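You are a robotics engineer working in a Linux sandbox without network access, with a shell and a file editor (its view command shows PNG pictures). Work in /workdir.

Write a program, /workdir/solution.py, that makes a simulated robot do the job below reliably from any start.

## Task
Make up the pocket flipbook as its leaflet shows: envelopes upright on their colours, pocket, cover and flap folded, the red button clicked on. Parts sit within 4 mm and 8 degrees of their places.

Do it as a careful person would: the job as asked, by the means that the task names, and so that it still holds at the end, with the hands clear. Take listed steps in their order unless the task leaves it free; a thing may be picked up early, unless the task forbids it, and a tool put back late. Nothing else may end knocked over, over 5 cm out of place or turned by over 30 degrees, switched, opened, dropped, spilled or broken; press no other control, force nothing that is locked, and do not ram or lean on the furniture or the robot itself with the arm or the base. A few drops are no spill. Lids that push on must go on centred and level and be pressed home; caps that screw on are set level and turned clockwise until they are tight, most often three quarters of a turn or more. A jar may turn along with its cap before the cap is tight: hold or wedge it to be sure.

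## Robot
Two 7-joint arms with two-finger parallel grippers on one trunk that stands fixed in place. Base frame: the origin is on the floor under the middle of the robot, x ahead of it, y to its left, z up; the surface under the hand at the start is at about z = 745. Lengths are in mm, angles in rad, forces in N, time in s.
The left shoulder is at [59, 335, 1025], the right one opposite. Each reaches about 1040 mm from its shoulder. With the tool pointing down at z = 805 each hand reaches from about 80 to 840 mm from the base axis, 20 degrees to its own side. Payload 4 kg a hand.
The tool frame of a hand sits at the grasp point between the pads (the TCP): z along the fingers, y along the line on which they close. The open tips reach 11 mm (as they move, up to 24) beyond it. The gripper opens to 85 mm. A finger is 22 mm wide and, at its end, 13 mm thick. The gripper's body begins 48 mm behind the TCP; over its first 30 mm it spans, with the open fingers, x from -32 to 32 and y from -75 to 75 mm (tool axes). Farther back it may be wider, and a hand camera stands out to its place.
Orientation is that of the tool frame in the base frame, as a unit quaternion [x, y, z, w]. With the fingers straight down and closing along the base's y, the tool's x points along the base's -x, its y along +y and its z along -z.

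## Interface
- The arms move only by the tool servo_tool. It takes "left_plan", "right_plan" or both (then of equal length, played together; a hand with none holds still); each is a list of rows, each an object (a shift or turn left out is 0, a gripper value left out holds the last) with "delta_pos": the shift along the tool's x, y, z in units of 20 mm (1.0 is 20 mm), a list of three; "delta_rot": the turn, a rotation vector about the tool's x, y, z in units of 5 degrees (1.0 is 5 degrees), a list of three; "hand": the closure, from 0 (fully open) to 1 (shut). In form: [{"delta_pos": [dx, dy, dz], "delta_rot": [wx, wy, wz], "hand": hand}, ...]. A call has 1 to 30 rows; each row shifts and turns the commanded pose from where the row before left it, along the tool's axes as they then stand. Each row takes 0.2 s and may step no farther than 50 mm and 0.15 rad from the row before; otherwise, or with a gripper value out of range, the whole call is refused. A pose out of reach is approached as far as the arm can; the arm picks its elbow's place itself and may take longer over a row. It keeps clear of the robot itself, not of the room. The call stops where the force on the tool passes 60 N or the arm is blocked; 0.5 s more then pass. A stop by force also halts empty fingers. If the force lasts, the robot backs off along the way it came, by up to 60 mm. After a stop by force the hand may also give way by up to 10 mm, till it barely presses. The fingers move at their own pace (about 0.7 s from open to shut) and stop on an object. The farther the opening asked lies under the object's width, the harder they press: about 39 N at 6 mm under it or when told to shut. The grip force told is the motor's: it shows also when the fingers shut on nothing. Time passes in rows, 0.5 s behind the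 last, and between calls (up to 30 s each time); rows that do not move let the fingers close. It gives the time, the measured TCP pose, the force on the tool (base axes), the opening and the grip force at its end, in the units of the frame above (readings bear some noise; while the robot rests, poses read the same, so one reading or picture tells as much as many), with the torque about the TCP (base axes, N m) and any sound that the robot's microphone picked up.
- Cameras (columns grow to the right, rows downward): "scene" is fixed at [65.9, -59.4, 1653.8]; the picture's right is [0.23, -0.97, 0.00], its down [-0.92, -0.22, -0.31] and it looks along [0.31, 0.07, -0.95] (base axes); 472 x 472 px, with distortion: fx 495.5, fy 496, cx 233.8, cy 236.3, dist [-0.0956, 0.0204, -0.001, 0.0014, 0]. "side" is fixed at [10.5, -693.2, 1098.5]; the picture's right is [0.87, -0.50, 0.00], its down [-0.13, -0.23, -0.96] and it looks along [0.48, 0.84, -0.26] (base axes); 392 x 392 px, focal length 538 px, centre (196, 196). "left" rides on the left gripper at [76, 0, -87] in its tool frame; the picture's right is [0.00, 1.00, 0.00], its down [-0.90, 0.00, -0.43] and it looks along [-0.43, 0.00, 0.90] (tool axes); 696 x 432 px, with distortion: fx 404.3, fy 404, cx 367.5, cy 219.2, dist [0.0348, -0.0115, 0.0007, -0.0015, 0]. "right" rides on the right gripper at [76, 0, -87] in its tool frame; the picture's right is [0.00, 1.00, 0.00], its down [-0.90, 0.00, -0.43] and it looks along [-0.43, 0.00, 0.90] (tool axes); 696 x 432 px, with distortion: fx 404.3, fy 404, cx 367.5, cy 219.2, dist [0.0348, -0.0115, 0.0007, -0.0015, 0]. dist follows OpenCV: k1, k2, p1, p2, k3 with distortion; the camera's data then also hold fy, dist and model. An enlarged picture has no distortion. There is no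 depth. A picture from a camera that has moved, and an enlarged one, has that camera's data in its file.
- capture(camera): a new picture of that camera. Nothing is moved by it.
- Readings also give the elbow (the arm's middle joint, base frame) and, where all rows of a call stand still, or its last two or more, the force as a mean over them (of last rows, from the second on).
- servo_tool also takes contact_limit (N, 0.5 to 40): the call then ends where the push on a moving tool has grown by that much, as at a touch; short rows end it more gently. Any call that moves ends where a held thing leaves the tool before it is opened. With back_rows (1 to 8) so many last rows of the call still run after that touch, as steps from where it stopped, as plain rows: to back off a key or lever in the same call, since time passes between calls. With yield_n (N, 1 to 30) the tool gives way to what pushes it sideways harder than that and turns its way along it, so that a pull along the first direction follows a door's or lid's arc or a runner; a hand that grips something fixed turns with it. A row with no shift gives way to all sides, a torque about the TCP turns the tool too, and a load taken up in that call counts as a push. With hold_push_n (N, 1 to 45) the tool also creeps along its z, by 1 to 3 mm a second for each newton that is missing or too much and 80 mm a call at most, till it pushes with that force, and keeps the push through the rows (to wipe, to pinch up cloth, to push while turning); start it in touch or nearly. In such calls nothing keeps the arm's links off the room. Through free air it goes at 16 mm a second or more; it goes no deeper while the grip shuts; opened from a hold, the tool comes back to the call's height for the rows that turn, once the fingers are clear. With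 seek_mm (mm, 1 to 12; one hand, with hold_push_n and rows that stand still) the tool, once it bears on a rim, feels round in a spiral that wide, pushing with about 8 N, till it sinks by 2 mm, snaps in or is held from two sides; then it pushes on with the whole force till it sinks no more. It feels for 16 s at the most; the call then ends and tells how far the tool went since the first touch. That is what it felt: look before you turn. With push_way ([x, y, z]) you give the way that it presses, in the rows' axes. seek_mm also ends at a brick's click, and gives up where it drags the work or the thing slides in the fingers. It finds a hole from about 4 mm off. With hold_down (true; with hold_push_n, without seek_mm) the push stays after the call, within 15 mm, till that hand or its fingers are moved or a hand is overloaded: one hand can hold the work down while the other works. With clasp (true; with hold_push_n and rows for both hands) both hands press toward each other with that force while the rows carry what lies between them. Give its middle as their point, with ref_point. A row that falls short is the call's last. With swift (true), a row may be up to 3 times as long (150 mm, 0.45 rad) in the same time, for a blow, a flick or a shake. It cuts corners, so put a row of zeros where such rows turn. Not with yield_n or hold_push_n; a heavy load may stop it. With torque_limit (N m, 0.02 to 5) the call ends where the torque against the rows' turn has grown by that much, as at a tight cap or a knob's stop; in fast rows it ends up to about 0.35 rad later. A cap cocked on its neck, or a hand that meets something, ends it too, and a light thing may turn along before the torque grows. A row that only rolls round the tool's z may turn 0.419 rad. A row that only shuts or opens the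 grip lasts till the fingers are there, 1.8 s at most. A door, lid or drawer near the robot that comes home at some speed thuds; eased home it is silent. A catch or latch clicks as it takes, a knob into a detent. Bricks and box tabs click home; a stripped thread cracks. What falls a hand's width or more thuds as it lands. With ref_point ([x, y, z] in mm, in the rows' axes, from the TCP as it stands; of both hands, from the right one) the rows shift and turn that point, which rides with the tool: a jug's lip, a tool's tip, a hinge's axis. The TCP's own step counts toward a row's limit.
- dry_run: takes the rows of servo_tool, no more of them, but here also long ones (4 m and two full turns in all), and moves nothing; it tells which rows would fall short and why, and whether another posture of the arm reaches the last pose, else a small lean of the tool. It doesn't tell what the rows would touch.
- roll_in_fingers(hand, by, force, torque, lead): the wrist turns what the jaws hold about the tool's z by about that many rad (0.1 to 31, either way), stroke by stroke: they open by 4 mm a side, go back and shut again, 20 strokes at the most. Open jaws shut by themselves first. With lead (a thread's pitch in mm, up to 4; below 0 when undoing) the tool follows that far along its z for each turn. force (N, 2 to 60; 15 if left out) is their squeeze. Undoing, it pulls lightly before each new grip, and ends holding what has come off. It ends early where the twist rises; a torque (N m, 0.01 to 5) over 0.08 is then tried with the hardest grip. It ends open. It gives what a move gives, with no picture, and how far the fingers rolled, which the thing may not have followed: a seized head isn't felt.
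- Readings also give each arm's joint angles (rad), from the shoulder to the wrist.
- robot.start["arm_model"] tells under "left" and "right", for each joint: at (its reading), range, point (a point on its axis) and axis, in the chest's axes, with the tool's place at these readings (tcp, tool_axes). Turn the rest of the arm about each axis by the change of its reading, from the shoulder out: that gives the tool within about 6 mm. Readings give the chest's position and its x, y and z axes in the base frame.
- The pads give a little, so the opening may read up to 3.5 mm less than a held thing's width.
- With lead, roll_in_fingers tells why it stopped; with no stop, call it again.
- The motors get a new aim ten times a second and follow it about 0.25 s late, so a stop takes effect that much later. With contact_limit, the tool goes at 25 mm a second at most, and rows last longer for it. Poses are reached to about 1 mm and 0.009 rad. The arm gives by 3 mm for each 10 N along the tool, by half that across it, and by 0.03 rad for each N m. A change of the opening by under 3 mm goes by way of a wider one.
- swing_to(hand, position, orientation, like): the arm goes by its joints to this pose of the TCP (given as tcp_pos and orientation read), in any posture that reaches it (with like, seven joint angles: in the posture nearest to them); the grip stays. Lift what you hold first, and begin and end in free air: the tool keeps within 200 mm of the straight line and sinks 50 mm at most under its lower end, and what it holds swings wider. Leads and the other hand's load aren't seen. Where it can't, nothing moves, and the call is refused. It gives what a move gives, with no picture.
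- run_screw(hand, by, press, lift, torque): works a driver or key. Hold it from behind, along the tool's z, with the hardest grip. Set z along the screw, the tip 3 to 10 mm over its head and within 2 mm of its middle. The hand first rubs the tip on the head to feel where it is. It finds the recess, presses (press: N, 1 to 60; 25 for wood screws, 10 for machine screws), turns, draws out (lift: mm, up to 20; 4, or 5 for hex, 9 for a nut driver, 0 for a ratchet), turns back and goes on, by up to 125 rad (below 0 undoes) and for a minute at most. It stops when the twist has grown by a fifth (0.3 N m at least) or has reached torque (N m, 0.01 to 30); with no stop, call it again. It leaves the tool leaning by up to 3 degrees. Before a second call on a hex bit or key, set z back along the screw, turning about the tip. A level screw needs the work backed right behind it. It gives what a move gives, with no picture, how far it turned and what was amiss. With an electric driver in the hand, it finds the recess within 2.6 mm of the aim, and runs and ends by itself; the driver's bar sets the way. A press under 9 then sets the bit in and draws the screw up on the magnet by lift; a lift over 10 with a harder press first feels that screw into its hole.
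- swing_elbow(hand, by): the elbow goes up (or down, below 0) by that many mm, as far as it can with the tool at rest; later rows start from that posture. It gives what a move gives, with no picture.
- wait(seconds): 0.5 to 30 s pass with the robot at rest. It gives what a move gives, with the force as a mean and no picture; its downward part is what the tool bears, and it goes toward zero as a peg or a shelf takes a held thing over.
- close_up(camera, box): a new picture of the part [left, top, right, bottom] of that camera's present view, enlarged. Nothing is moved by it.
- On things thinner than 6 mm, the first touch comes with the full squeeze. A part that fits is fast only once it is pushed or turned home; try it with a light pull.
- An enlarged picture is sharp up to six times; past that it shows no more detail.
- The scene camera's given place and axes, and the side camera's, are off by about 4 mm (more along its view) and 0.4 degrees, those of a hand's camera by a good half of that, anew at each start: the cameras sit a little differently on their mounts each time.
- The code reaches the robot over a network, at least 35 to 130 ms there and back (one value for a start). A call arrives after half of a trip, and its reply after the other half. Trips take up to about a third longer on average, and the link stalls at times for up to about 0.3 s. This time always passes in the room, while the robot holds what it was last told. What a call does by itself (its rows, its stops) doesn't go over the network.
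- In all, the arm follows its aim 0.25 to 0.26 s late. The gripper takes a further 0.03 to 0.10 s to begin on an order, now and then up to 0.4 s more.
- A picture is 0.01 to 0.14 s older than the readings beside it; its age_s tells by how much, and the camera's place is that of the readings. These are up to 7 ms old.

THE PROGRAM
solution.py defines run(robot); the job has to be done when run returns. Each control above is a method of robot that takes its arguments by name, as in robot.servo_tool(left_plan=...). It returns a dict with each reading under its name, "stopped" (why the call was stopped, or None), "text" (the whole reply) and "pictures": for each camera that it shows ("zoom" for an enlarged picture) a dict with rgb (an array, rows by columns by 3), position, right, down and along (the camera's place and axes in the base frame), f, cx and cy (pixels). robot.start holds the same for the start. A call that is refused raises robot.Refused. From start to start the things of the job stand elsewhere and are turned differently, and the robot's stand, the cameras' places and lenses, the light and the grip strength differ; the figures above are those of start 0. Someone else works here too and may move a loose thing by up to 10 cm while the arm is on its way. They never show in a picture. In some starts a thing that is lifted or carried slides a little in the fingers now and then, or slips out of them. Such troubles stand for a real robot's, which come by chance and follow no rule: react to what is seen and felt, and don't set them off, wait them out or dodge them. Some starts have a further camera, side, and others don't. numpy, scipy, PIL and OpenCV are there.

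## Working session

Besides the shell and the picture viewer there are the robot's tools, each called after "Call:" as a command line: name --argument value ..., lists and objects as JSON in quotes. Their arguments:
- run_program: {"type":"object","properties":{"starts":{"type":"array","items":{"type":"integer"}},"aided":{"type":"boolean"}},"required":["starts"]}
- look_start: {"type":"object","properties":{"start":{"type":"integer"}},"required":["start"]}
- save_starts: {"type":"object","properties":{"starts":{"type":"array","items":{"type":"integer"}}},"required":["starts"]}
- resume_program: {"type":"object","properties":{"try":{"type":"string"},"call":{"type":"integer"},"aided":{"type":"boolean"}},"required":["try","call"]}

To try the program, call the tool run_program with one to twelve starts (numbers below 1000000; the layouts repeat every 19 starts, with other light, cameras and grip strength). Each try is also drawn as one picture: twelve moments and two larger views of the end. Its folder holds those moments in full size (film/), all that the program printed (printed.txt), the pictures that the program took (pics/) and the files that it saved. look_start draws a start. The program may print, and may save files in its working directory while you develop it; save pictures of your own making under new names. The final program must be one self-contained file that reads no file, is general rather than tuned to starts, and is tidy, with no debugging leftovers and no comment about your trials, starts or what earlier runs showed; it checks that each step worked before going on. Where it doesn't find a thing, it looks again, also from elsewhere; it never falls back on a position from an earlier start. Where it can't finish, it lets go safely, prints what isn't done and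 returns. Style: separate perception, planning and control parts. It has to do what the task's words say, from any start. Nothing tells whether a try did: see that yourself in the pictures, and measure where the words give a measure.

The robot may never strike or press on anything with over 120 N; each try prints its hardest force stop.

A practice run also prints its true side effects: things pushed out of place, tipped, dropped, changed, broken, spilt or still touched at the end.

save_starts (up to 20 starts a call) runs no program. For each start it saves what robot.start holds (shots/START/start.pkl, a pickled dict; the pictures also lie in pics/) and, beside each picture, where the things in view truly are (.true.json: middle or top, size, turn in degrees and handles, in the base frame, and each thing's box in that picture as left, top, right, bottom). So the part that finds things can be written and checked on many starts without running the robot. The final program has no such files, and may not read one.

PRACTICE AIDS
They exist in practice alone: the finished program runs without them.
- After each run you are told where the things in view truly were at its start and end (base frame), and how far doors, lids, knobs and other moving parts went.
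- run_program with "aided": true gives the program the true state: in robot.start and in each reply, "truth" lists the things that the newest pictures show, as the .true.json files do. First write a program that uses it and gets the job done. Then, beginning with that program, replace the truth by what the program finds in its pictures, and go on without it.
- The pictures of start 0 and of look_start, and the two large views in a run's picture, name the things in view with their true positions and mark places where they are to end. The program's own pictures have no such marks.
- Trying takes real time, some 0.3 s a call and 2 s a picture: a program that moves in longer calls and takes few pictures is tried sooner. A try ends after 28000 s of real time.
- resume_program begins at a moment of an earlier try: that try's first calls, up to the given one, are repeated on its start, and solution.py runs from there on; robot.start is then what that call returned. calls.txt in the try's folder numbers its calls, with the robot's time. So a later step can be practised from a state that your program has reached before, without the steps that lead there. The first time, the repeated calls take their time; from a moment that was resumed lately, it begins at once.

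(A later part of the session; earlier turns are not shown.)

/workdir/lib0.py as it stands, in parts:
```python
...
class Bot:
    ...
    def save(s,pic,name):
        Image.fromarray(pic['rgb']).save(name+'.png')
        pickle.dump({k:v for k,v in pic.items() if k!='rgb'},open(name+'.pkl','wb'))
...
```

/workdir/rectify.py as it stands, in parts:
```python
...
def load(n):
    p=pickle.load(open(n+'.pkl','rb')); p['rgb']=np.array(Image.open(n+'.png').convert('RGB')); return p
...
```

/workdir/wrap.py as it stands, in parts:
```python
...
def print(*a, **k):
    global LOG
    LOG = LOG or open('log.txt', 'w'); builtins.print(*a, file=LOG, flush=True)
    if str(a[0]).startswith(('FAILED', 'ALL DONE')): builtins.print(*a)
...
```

View /tmp/l15.png

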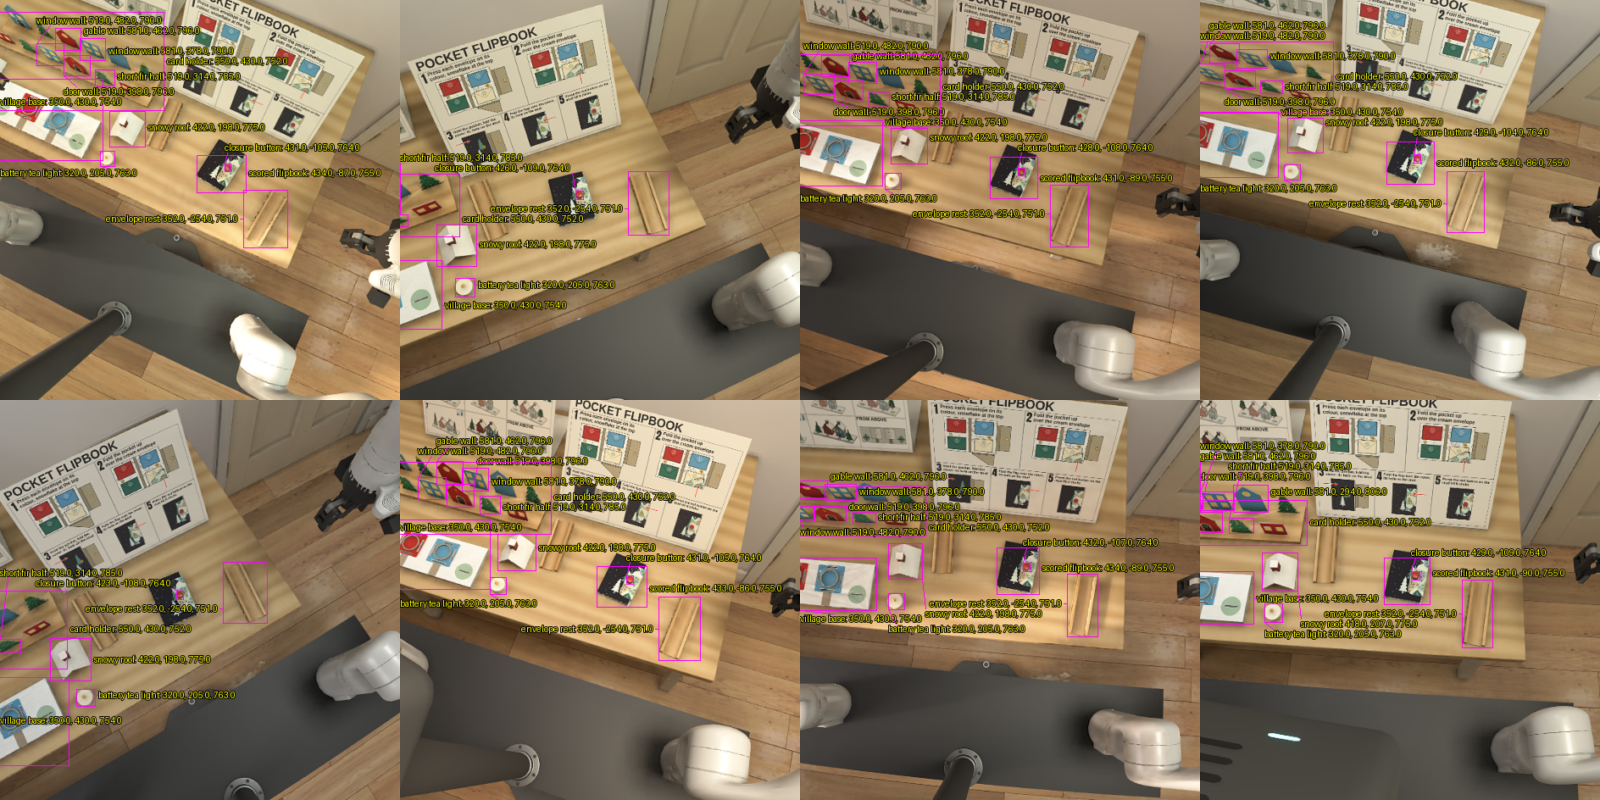

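View /workdir/runs/122_start300/film.png

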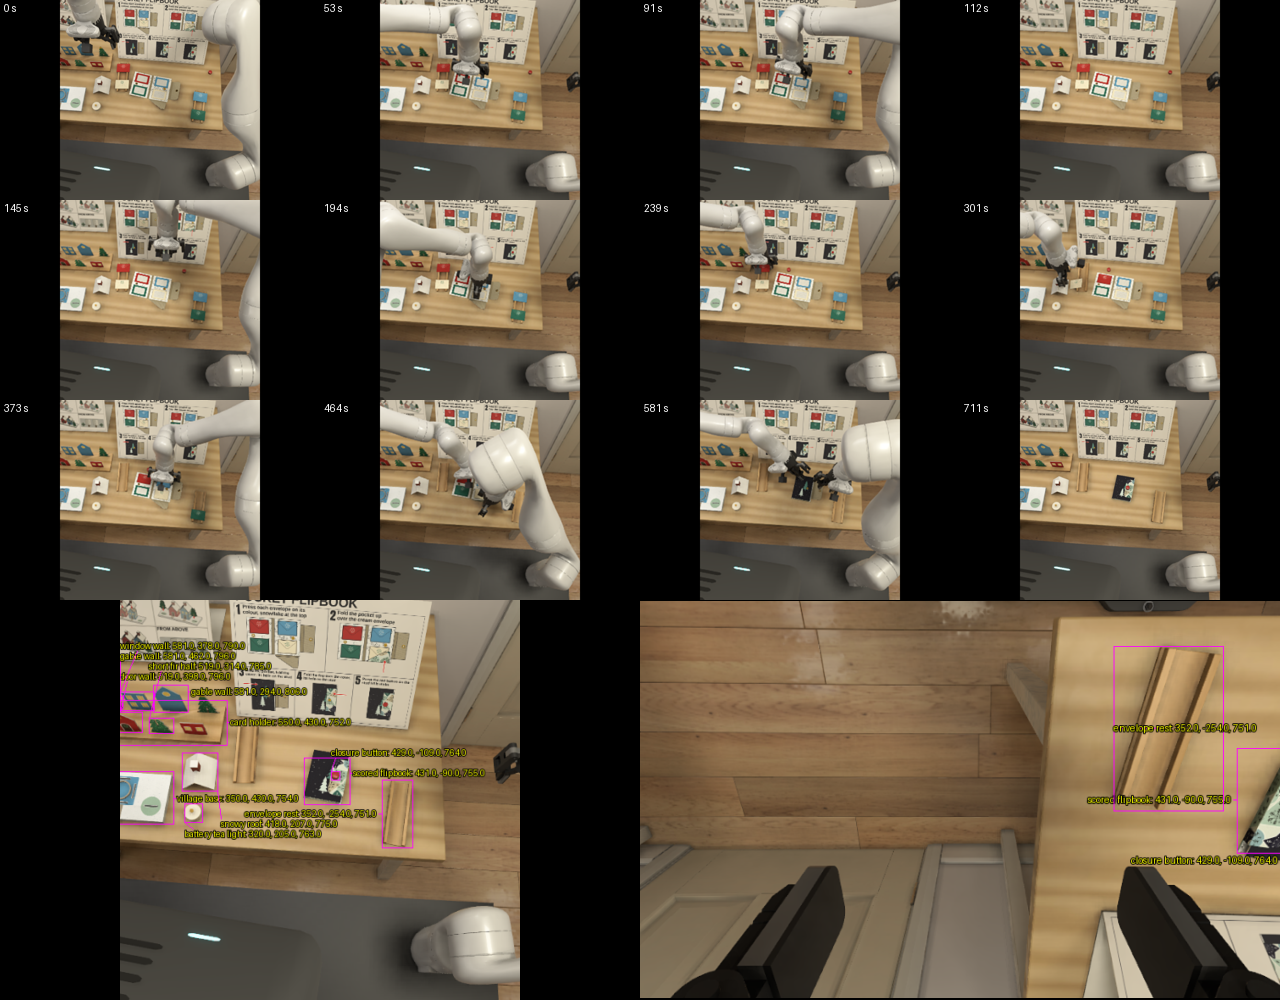

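```bash
cd /workdir && sed -n 104,156p runs/122_start300/calls.txt | tr '\n' ';'; python - <<'E'
from PIL import Image
import json,numpy as np
d='runs/122_start300/'
W=Image.new('RGB',(1600,1230))
for i,n in enumerate(['06_239s','07_301s','08_373s']):
    im=Image.open(d+'film/'+n+'.png').convert('RGB'); w=im.size[0]
    W.paste(im.crop((0,int(.15*w),int(.6*w),int(.75*w))).resize((530,530),Image.LANCZOS),(533*i,0))
for i,n in enumerate(['109_left','120_left','129_left','131_left','139_left','150_left']):
    W.paste(Image.open(d+'pics/'+n+'.png').convert('RGB').resize((530,329)),(533*(i%3),540+340*(i//3)))
    j=json.load(open(d+'pics/'+n+'.json')); print(n,{k:np.round(j[k],2).tolist() for k in j if k in('position','right','along')})
W.save('/tmp/k.png')
E
grep -n "def envelope_grip" -A50 src/d_plan.py; grep -n "kit" src/*.py
```

```text
104 265.5 s servo_tool;105 267.1 s swing_to;106 267.1 s capture;107 268.4 s servo_tool;108 268.5 s capture;109 270.2 s servo_tool;110 270.9 s servo_tool;111 272.1 s servo_tool;112 273.3 s servo_tool;113 274.4 s servo_tool;114 275.6 s servo_tool;115 276.7 s swing_to;116 276.8 s capture;117 283.8 s servo_tool;118 285.1 s servo_tool;119 287.2 s servo_tool;120 292.4 s servo_tool;121 293.6 s servo_tool;122 295.6 s servo_tool;123 297.0 s swing_to;124 301.4 s swing_to;125 301.5 s capture;126 309.5 s swing_to;127 310.9 s swing_to;128 311.0 s capture;129 316.1 s servo_tool;130 316.2 s capture;131 318.3 s servo_tool;132 319.9 s servo_tool;133 320.6 s servo_tool;134 321.8 s servo_tool;135 323.6 s servo_tool;136 325.0 s servo_tool;137 327.3 s servo_tool;138 327.4 s capture;139 329.5 s servo_tool;140 329.6 s capture;141 330.4 s servo_tool;142 331.2 s servo_tool;143 332.8 s servo_tool;144 333.9 s servo_tool;145 335.3 s servo_tool;146 335.4 s capture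;147 338.5 s servo_tool;148 339.7 s servo_tool;149 341.4 s servo_tool;150 342.6 s servo_tool;151 344.0 s servo_tool;152 345.1 s servo_tool;153 352.6 s swing_to;154 353.8 s servo_tool;155 357.1 s swing_to;156 357.2 s capture;109_left {'position': [329.4, -27.7, 881.1], 'right': [0.12, 0.99, -0.0], 'along': [0.43, -0.05, -0.9]}
120_left {'position': [398.1, 11.2, 897.0], 'right': [0.12, 0.99, 0.0], 'along': [0.43, -0.05, -0.9]}
129_left {'position': [358.9, 98.2, 934.8], 'right': [-0.06, 1.0, -0.0], 'along': [0.43, 0.02, -0.9]}
131_left {'position': [358.8, 96.4, 880.6], 'right': [-0.05, 1.0, 0.0], 'along': [0.43, 0.02, -0.9]}
139_left {'position': [370.6, 97.9, 935.2], 'right': [-0.06, 1.0, -0.0], 'along': [0.43, 0.02, -0.9]}
150_left {'position': [439.3, 84.1, 928.4], 'right': [-1.0, -0.05, 0.0], 'along': [-0.03, 0.43, -0.9]}
277:    def envelope_grip(self, envelope, target, ground, clinging):
278-        """The hand, its pose in the envelope's frame, and its span, that suit both the envelope and its place.
279-
280-        An envelope that may cling to a patch is rather taken across its depth, as it can then be peeled off.
281-        """
282-        def rooms(grip, span):
283-            return (finger_room(envelope.pose(grip), span, play, ground) for play in (GRIP_PLAY, 0))
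284-
285-        def cost(choice):
286-            hand, (roll, pitch, aside) = choice
287-            model, (grip, span) = self.models[hand], over_envelope(roll, pitch, aside)
288-            pick, place = envelope.pose(grip), target.pose(grip)
289-            opened, closed = rooms(grip, span)
290-            room = min(*opened, *closed)
291-            return (model.strain([raised(pick, 75), pick, place]) - 0.004 * model.outward * pick[0][1]
292-                    + 2 * (roll != 0) + 0.3 * abs(pitch) + 0.1 * abs(aside) + 6 * self.balks(pick)
293-                    + 2 * shortfall(room, 2) + 10 * shortfall(room, -0.5) + 8 * shortfall(min(closed - opened), -0.5)
294-                    + 5 * shortfall(finger_room(place, span, 0, ground).min(), -4)
295-                    + 8 * (clinging and span == ENVELOPE[0])
296-                    + shortfall(self.room.gap(skin(pick, span + GRIP_PLAY)[::5] + 15 * UP), 3))
297-
298-        ground = np.vstack([ground, Frame(*envelope.origin[:2], 0).at(sheet(120, 120, 0))])
299-        hand, style = min(product(self.models, ENVELOPE_GRIPS), key=cost)
300-        grip, span = over_envelope(*style)
301-        return hand, backed(grip, np.clip(GRIP_DEPTH - np.min([*rooms(grip, span)]), 0, GRIP_DEPTH)), span
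302-
303-    def drag(self, envelope, ground):
304-        """The shift along the table that frees a fallen envelope best from what is under and round it; or None."""
305-        def beyond(shift, points):
306-            return np.abs(Frame(*(envelope.origin + shift)[:2], envelope.yaw).local(points)[:, :2]) - HALF_ENVELOPE
307-
308-        def free(shift):
309-            return beyond(shift, beside).max(1).min(initial=1) > 0
310-
311-        def cost(shift):
312-            gaps = beyond(shift, ground)
313-            lanes = [gaps[gaps[:, 1 - k] + HALF_ENVELOPE[1 - k] < 14, k].min(initial=19) for k in (0, 1)]
314-            return (2 * shortfall(gaps.max(1).min(), 4) + shortfall(max(lanes), 19) + 0.1 * np.linalg.norm(shift)
315-                    + 0.5 * self.room.overhang(envelope.origin + shift))
316-
317-        stay = np.zeros(3)
318-        beside = ground[(beyond(stay, ground).max(1) > 3) & (envelope.local(ground)[:, 2] > -1)]
319-        ways = [takewhile(free, np.arange(5, 65, 5)[:, None] * heading(azimuth)) for azimuth in range(0, 360, 15)]
320-        best = min((shift for way in ways for shift in way), key=cost, default=stay)
321-        return best if cost(best) < cost(stay) - 4 else None
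322-
323-    def look(self, point, hands, side, other=None):
324-        """A hand and a pose from which it sees a point well, rather with the camera toward an azimuth than not."""
325-        def cost(choice):
326-            hand, azimuth, lean = choice
327-            pose = view_pose(azimuth, lean)
src/d_plan.py:193:    """What stands round the book: the rests, the leaflet, and a kit of tall parts left of the left rest."""
src/d_plan.py:196:        self.leaflet, self.rests, self.kit, self.table = None, [], [], None
src/d_plan.py:204:            self.kit = [(Frame(*np.mean(left, 0)[:2], (leaflet or book).yaw).moved(-260, 50), 200, 220, 120)]
src/d_plan.py:346:            total += 2 * shortfall(self.room.gap(points, blocks + self.room.kit), 5)
src/d_plan.py:391:                gap = min(self.room.gap(forearm, self.room.kit), other.query(forearm, distance_upper_bound=40)[0].min())
src/d_plan.py:402:            return np.array([self.room.gap(points), block_gap(points, self.room.kit),
```

View /tmp/k.png

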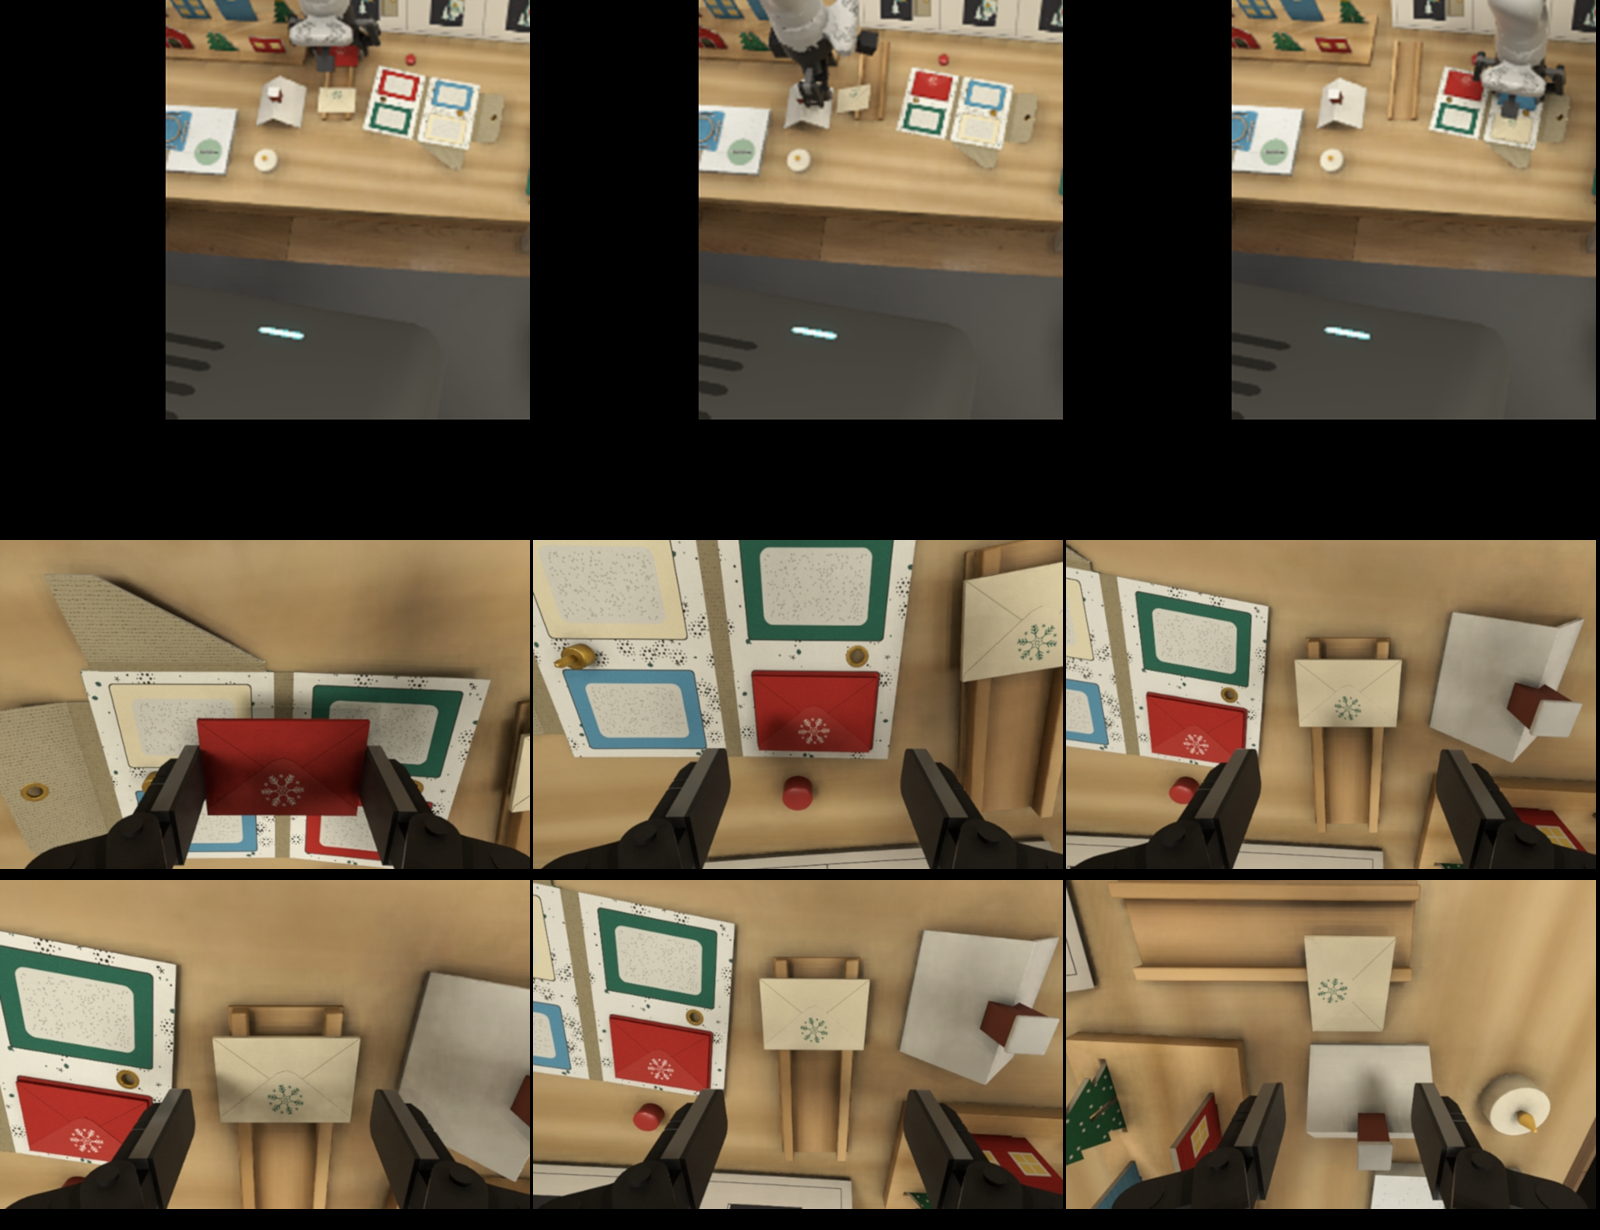

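```bash
cd /workdir && grep -n "class Frame" -A62 src/a_geom.py | cut -d- -f2-; sed -n 1,200p src/f_find.py; grep -n "def balks" -A8 src/d_plan.py; grep -n "ENVELOPE_GRIPS" src/*.py; grep -n "def block_gap" -A14 src/*.py
```

```text
68:class Frame:
    """A frame on the table, level unless a normal is given: u to the thing's right, v toward its top, z up."""

    def __init__(self, x, y, yaw, height=0.0, normal=UP):
        self.origin = np.array([x, y, TABLE + height], float)
        self.yaw, self.height, self.normal = float(wrap(yaw)), height, normal
        self.u = unit(cross(heading(yaw + 90), normal))
        self.v = cross(normal, self.u)
        self.rot = np.column_stack([self.u, self.v, normal])

    def at(self, points):
        return self.origin + np.asarray(points, float) @ self.rot.T

    def local(self, points):
        return (np.asarray(points, float) - self.origin) @ self.rot

    def pose(self, pose):
        """A tool pose (position, axes) given in this frame, in the base frame."""
        return self.at(pose[0]), self.rot @ pose[1]

    def local_pose(self, pose):
        return self.local(pose[0]), self.rot.T @ pose[1]

    def moved(self, u, v, yaw=0.0, height=None):
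        return Frame(*self.at([u, v, 0])[:2], self.yaw + yaw, self.height if height is None else height)

    def offset(self, other):
        """How far another frame lies from this one, and by how much it is turned."""
        return np.linalg.norm((other.origin - self.origin)[:2]), abs(wrap(other.yaw - self.yaw))

    def near(self, other, distance, degrees, height=np.inf):
        return np.all(np.less((*self.offset(other), abs(other.height - self.height)), (distance, degrees, height)))


class Fold:
    """A panel that hangs on the book's back by a narrow strip, with a score on either side of the strip."""

    def __init__(self, azimuth, hinge, strip, length):
        self.azimuth, self.hinge, self.strip, self.length = azimuth, hinge, strip, length
        self.out = heading(azimuth)

    def along(self, angle):
        """The direction from the hinge to the edge of a panel that is lifted by this angle."""
        return self.out * np.cos(np.radians(angle)) + UP * np.sin(np.radians(angle))

    def point(self, strip_angle, angle, reach, side, face=-0.5):
        """A point `reach` up the panel, `side` along its hinge and `face` off its middle toward the inside."""
        root = self.out * self.hinge + self.strip * self.along(strip_angle) + 0.5 * UP
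        return root + reach * self.along(angle) + face * self.along(angle + 90) + side * np.abs(np.cross(UP, self.out))

    def arc(self, start, end, count, radius=None):
        """The shifts of the panel's edge, or of another radius, as it is lifted in so many steps between two angles."""
        points = (radius or self.length) * np.array([self.along(angle) for angle in np.linspace(start, end, count + 1)])
        return points[1:] - points[0]


CIRCLE = np.array([heading(angle) for angle in range(0, 360, 8)])
POCKET = Fold(-90, 60.0, 4.7, 36.0)
COVER = Fold(180, 43.0, 8.7, 83.0)
FLAP = Fold(0, 43.0, 10.8, 36.0)
POCKET_ANGLE, FLAP_ANGLE = 20.0, 22.0
COLOURS = ("red", "cream", "blue", "green")
LABELS = {**{colour: colour + " envelope" for colour in COLOURS}, "button": "button"}


# ======================================================================== the job's steps

class Finder:
    """Moves the cameras to find the things, and keeps where each was last seen."""

    def __init__(self, robot, body, room):
        self.body, self.room, self.eyes = body, room, Eyes(robot, body.arms)
        self.book, self.cover_angle, self.shut = None, 5.0, False
        self.things, self.lifted = {}, set()

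    def slot(self, colour):
        u, v, z = slot(colour, self.cover_angle)
        return self.book.moved(u, v, 0, z)

    def ground(self, name):
        """Points on top of all that a thing may lie on or beside."""
        book, blocks = self.book.at(closed_book_top() if self.shut else open_book_top()), list(self.room.rests)
        for other in set() if self.shut else set(LABELS) - {name}:
            if other == "button":
                blocks += button_blocks(self.things[other])
            elif other in self.lifted:
                blocks += envelope_blocks([self.book.moved(*slot(other, 0)[:2], 0, CARD_TOP)])
            else:
                blocks += envelope_blocks([self.things[other]])
        return np.vstack([book] + [frame.at(sheet(2 * width, 2 * depth, top)) for frame, width, depth, top in blocks])

    def overviews(self, hands):
        """Views of the whole table: the scene camera's, then those of the free hands from high up."""
        arms = [self.body.arms[hand] for hand in hands]
        for arm in arms:
            self.body.park(arm)
        yield self.eyes.view("scene")
        for arm in arms:
            for x in (320, 480):
                self.body.travel(arm, [looking_at([x, 190 * arm.model.outward], 180, 315)], FULL_OPEN)
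                yield self.eyes.view(arm.name)
            self.body.park(arm)

    def search_book(self, bare=False):
        for view in self.overviews(self.body.arms):
            book = spot_book(view, [450, 0], 400, bare)
            if book:
                self.room.leaflet = spot_leaflet(view, book) or self.room.leaflet
                return book
        raise Failed("the book was not found")

    def guesses(self, name, hands):
        """Where a thing may be: where it was, then wherever something like it shows; no place more than twice."""
        tried = [self.things[name]] if self.things[name] else []
        yield from list(tried)
        for view in self.overviews(hands):
            for _ in range(2):
                refuted = [place for place in tried if sum(place.offset(other)[0] < 30 for other in tried) > 1]
                if thing := spot(name, view, self.book.origin, 400, self.room.leaflet, refuted):
                    tried.append(thing)
                    yield thing

    def calibrate(self, arm):
        """Find how a hand's camera sits, by looking at the book with the hand turned and leaning."""
        for turned in (0, 30, -30):
            views = []
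            for pose in calibration_poses(arm.model.outward, turned):
                with suppress(Failed):
                    self.body.travel(arm, [self.book.pose(pose)], FULL_OPEN)
                    views.append(self.eyes.view(arm.name))
            rough = [book for view in views[:1] + views[-1:] if (book := spot_book(view, self.book.origin, 250))]
            found = len(views) > 1 and rough and measure_camera(views, rough)
            if found:
                self.book, self.eyes.corrections[arm.name] = found
                return self.body.park(arm)
            self.book = rough[-1] if rough else self.search_book()
        raise Failed(f"the {arm.name} camera does not show the book clearly")

    def survey(self):
        """Calibrate the cameras on the book, and find all the things."""
        self.book = self.search_book(bare=True)
        for arm in self.body.arms.values():
            self.calibrate(arm)
        view = self.eyes.view("scene")
        rough = spot_book(view, self.book.origin, 180, bare=True)
        if rough and rough.offset(self.book)[0] < 25:
            self.eyes.corrections["scene"][:3] = self.book.origin - rough.origin
            view.position += self.book.origin - rough.origin
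        self.room.leaflet = spot_leaflet(view, self.book) or self.room.leaflet
        for name in LABELS:
            self.things[name] = spot(name, view, self.book.origin, 400, self.room.leaflet)
        for name in LABELS:
            self.find(name)
        self.room.furnish(self.book, [self.things[colour] for colour in COLOURS], self.things["button"])

    def see_book(self, view):
        """Measure the open book in a view; True if it shows."""
        found = measure_book(view, self.book, self.cover_angle)
        if found:
            self.book, self.cover_angle = found
        return bool(found)

    def see(self, name, view):
        """Measure an envelope or the button in a view, where it was or else near by; True if it shows."""
        def measure(guess):
            if name == "button":
                button = measure_button(view, Frame(*guess.origin[:2], 0))
                return standing(view, button, self.ground(name)) if button and name in self.lifted else button
            if name in self.lifted:
                self.see_book(view)
                return measure_fallen(view, name, guess.origin, self.ground(name))
            return measure_envelope(view, name, guess)

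        found = measure(self.things[name])
        if not found and (rough := spot(name, view, self.things[name].origin, 180, self.room.leaflet)):
            found = measure(rough)
        self.things[name] = found or self.things[name]
        return bool(found)

    def still_there(self, name, view):
        """Whether a view from close by shows the thing where it was measured."""
        thing = self.things[name]
        if name == "button":
            found = measure_button(view, thing)
            return bool(found) and found.offset(thing)[0] < 4
        found = find_snowflake(view, name, thing.at(SNOWFLAKE), 8, [thing.normal, UP])
        return found is not None and np.linalg.norm(found - thing.at(SNOWFLAKE)) < 4

    def view_of(self, point, hands, attempt=0):
        """A view from above a point, by the hand that gets there best; from another side at each attempt."""
        holder = self.body.beside(self.body.arms[hands[0]]) if len(hands) == 1 else None
        hand, pose = self.body.planner.look(point, hands, (180, 225, 135, 270, 90)[attempt % 5], holder)
        self.body.travel(self.body.make_way(hand, hands), [pose], FULL_OPEN)
        return self.eyes.view(hand)

    def views_of_book(self, hands):
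        return (self.view_of(self.book.at([-30, 0, 0]), hands, attempt) for attempt in range(3))

    def find_book(self):
        if not any(map(self.see_book, self.views_of_book(HANDS))):
            self.book = self.search_book()
            if not any(map(self.see_book, self.views_of_book(HANDS))):
                raise Failed("the book does not show clearly")

    def find(self, name, hands=HANDS):
        for attempt, guess in enumerate(self.guesses(name, hands)):
            self.things[name] = guess
            if self.see(name, self.view_of(guess.origin, hands, attempt)):
                return
        raise Failed(f"the {LABELS[name]} was not found")
272:    def balks(self, pose):
273-        """How many grips like this one have failed."""
274-        return sum(np.linalg.norm(position - pose[0]) < 8 and angle_between(axes, pose[1]) < 0.5
275-                   for position, axes in self.balked)
276-
277-    def envelope_grip(self, envelope, target, ground, clinging):
278-        """The hand, its pose in the envelope's frame, and its span, that suit both the envelope and its place.
279-
280-        An envelope that may cling to a patch is rather taken across its depth, as it can then be peeled off.
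src/d_plan.py:106:ENVELOPE_GRIPS = [*product((0, 180), (0, 7, -7, -14), [0]), *product((90, 270), [0], [0]),
src/d_plan.py:299:        hand, style = min(product(self.models, ENVELOPE_GRIPS), key=cost)
src/d_plan.py:178:def block_gap(points, blocks):
src/d_plan.py-179-    gaps = [np.linalg.norm(np.maximum(beyond, 0), axis=1) + np.minimum(beyond.max(1), 0)
src/d_plan.py-180-            for frame, *size in blocks for beyond in [np.abs(frame.local(points)) - size]]
src/d_plan.py-181-    return min((gap.min() for gap in gaps), default=np.inf)
src/d_plan.py-182-
src/d_plan.py-183-
src/d_plan.py-184-def footprint(blocks):
src/d_plan.py-185-    return np.vstack([frame.at(edges(corners(2 * width, 2 * depth))[0][::3]) for frame, width, depth, _ in blocks])
src/d_plan.py-186-
src/d_plan.py-187-
src/d_plan.py-188-def shortfall(gap, wanted):
src/d_plan.py-189-    return max(0.0, wanted - gap)
src/d_plan.py-190-
src/d_plan.py-191-
src/d_plan.py-192-class Room:
```

```bash
cd /workdir && ls exp_*.py; cat exp_drop.py | head -60; cat build.py | head -120
```

```text
exp_a.py
exp_d.py
exp_drop.py
exp_e.py
exp_fine.py
exp_g.py
exp_h.py
exp_i.py
exp_j.py
exp_k.py
exp_m.py
exp_n.py
exp_p.py
exp_q.py
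exp_r.py
exp_rec.py
exp_s.py
exp_sp.py
exp_sw.py
exp_t.py

# own drop test: lets the button fall once over the open book and once over the closed one
DROPS = set()
_take = Job.take
def take_drop(self, name, arm, grip, span):
    r = _take(self, name, arm, grip, span)
    key = self.finder.shut
    if r and name == 'button' and key not in DROPS:
        DROPS.add(key); rng = np.random.default_rng(int(abs(self.book.origin[0]) * 1000) + key)
        if key:
            press = self.book.pose(button_press(self.flap_azimuth)); self.body.travel(arm, [raised(press, 45), press])
            uv = np.array([rng.uniform(-70, -5), rng.uniform(5, 70), 0]); arm.shift(self.book.rot @ uv, step=20)
        else:
            uv = np.array([rng.uniform(-130, 80), rng.uniform(-80, 50), 0])
            arm.shift(8 * UP); arm.shift((self.book.at(uv) - arm.pos) * [1, 1, 0], step=20)
        arm.grip(span + 3); info('drop')
        print('   DROP', key, uv, [(self.book.local(t['centre']), t['tilt']) for t in INFO if 'button' in t['name']][:1])
        if not self.still_carried('button'): return False
    return r
Job.take = take_drop
"""build.py final | dev [first=K from=RUN last=K watch=a,b exp=file]"""
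import sys,glob,base64,pickle,re
src=''.join(open(f).read() for f in sorted(glob.glob('/workdir/src/[a-f]_*.py')))
src=re.sub(r'\n{4,}','\n\n\n',src)
o=dict(a.split('=') for a in sys.argv[2:])
if sys.argv[1]=='dev':
    first=int(o.get('first',0)); st=''
    if 'from' in o:
        fs=[f for r in o['from'].split(',') for f in sorted(glob.glob(f"/workdir/runs/{r}*/state{first}.pkl"))]; S=[pickle.load(open(f,'rb')) for f in fs]
        st=base64.b64encode(pickle.dumps(S)).decode(); print('resume',[(f.split('/')[3],s['n']) for f,s in zip(fs,S)])
    src+=f"\nFIRST={first};LAST={int(o.get('last',99))};WATCH={o.get('watch','').split(',')!r};STATE={st!r}\n"+open('/workdir/wrap.py').read()
    if 'exp' in o: src+=open(o['exp']).read()
compile(src,'solution.py','exec'); open('/workdir/solution.py','w').write(src)
```

```bash
cd /workdir; ls; cmp solution.py old/cand_122.py && echo same; diff -r src old/src_122 && echo src same; wc -l src/*.py solution.py
```

```text
build.py
calsets.pkl
coll.py
collect.py
cs.py
cv.sh
d1.py
dev.py
dr.sh
e1.py
ed.py
exp.py
exp_a.py
exp_d.py
exp_drop.py
exp_e.py
exp_fine.py
exp_g.py
exp_h.py
exp_i.py
exp_j.py
exp_k.py
exp_m.py
exp_n.py
exp_p.py
exp_q.py
exp_r.py
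exp_rec.py
exp_s.py
exp_sp.py
exp_sw.py
exp_t.py
expl.py
fine.sh
fl.sh
hg.py
hh.py
hs.sh
kin.py
lay.json
layouts.py
ld.sh
lg.sh
lib0.py
lib1.py
lq.sh
lx.sh
mk.sh
mkx.py
mock.py
mont.py
old
ov.py
pics
pk.sh
rectify.py
rp.py
runs
shots
solution.py
sp.sh
src
st.py
start0
t1.py
t10.py
t11.py
t12.py
t13.py
t14.py
t15.py
t16.py
t17.py
t18.py
t19.py
t2.py
t20.py
t21.py
t22.py
t23.py
t24.py
t25.py
t26.py
t27.py
t28.py
t29.py
t3.py
t30.py
t31.py
t32.py
t33.py
t34.py
t4.py
t5.py
t6.py
t7.py
t8.py
t9.py
top.py
view
wrap.py
same
src same
   174 src/a_geom.py
   157 src/b_view.py
   313 src/b_w_fit.py
   139 src/c_kin.py
    36 src/d_hand.py
   422 src/d_plan.py
   218 src/e_ctl.py
   147 src/f_find.py
   541 src/f_job.py
    83 src/x_dev.py
  2145 solution.py
  4375 total
run 059: gusset squaring in (final 56..72), cover overdrive 98 lands 73..97 OK. cream fallen on book NOT seen (paleness), false positive on blue patch
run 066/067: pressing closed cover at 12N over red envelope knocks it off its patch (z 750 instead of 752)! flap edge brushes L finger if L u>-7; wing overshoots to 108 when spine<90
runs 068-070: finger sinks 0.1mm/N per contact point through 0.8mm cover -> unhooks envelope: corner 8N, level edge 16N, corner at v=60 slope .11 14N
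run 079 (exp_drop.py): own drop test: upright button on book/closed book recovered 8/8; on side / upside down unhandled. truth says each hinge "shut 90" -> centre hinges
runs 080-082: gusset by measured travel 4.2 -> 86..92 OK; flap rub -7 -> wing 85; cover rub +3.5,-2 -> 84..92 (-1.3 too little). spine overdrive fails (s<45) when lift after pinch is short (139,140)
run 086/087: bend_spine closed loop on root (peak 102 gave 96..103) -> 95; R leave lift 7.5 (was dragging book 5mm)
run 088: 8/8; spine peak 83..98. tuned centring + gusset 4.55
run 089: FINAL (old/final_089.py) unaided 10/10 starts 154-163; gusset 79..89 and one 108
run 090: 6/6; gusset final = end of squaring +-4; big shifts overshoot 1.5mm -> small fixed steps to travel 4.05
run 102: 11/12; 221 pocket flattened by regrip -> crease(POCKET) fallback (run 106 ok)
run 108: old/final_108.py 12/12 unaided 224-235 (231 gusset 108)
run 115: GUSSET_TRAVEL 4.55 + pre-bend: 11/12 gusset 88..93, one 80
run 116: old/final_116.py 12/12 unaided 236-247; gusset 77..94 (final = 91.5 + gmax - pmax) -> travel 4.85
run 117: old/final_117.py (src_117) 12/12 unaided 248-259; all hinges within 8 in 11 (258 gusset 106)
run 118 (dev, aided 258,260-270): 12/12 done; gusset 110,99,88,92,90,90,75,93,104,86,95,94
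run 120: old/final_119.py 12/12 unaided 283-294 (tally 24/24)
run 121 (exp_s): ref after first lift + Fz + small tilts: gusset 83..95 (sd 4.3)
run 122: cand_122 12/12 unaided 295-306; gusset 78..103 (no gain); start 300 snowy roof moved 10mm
```

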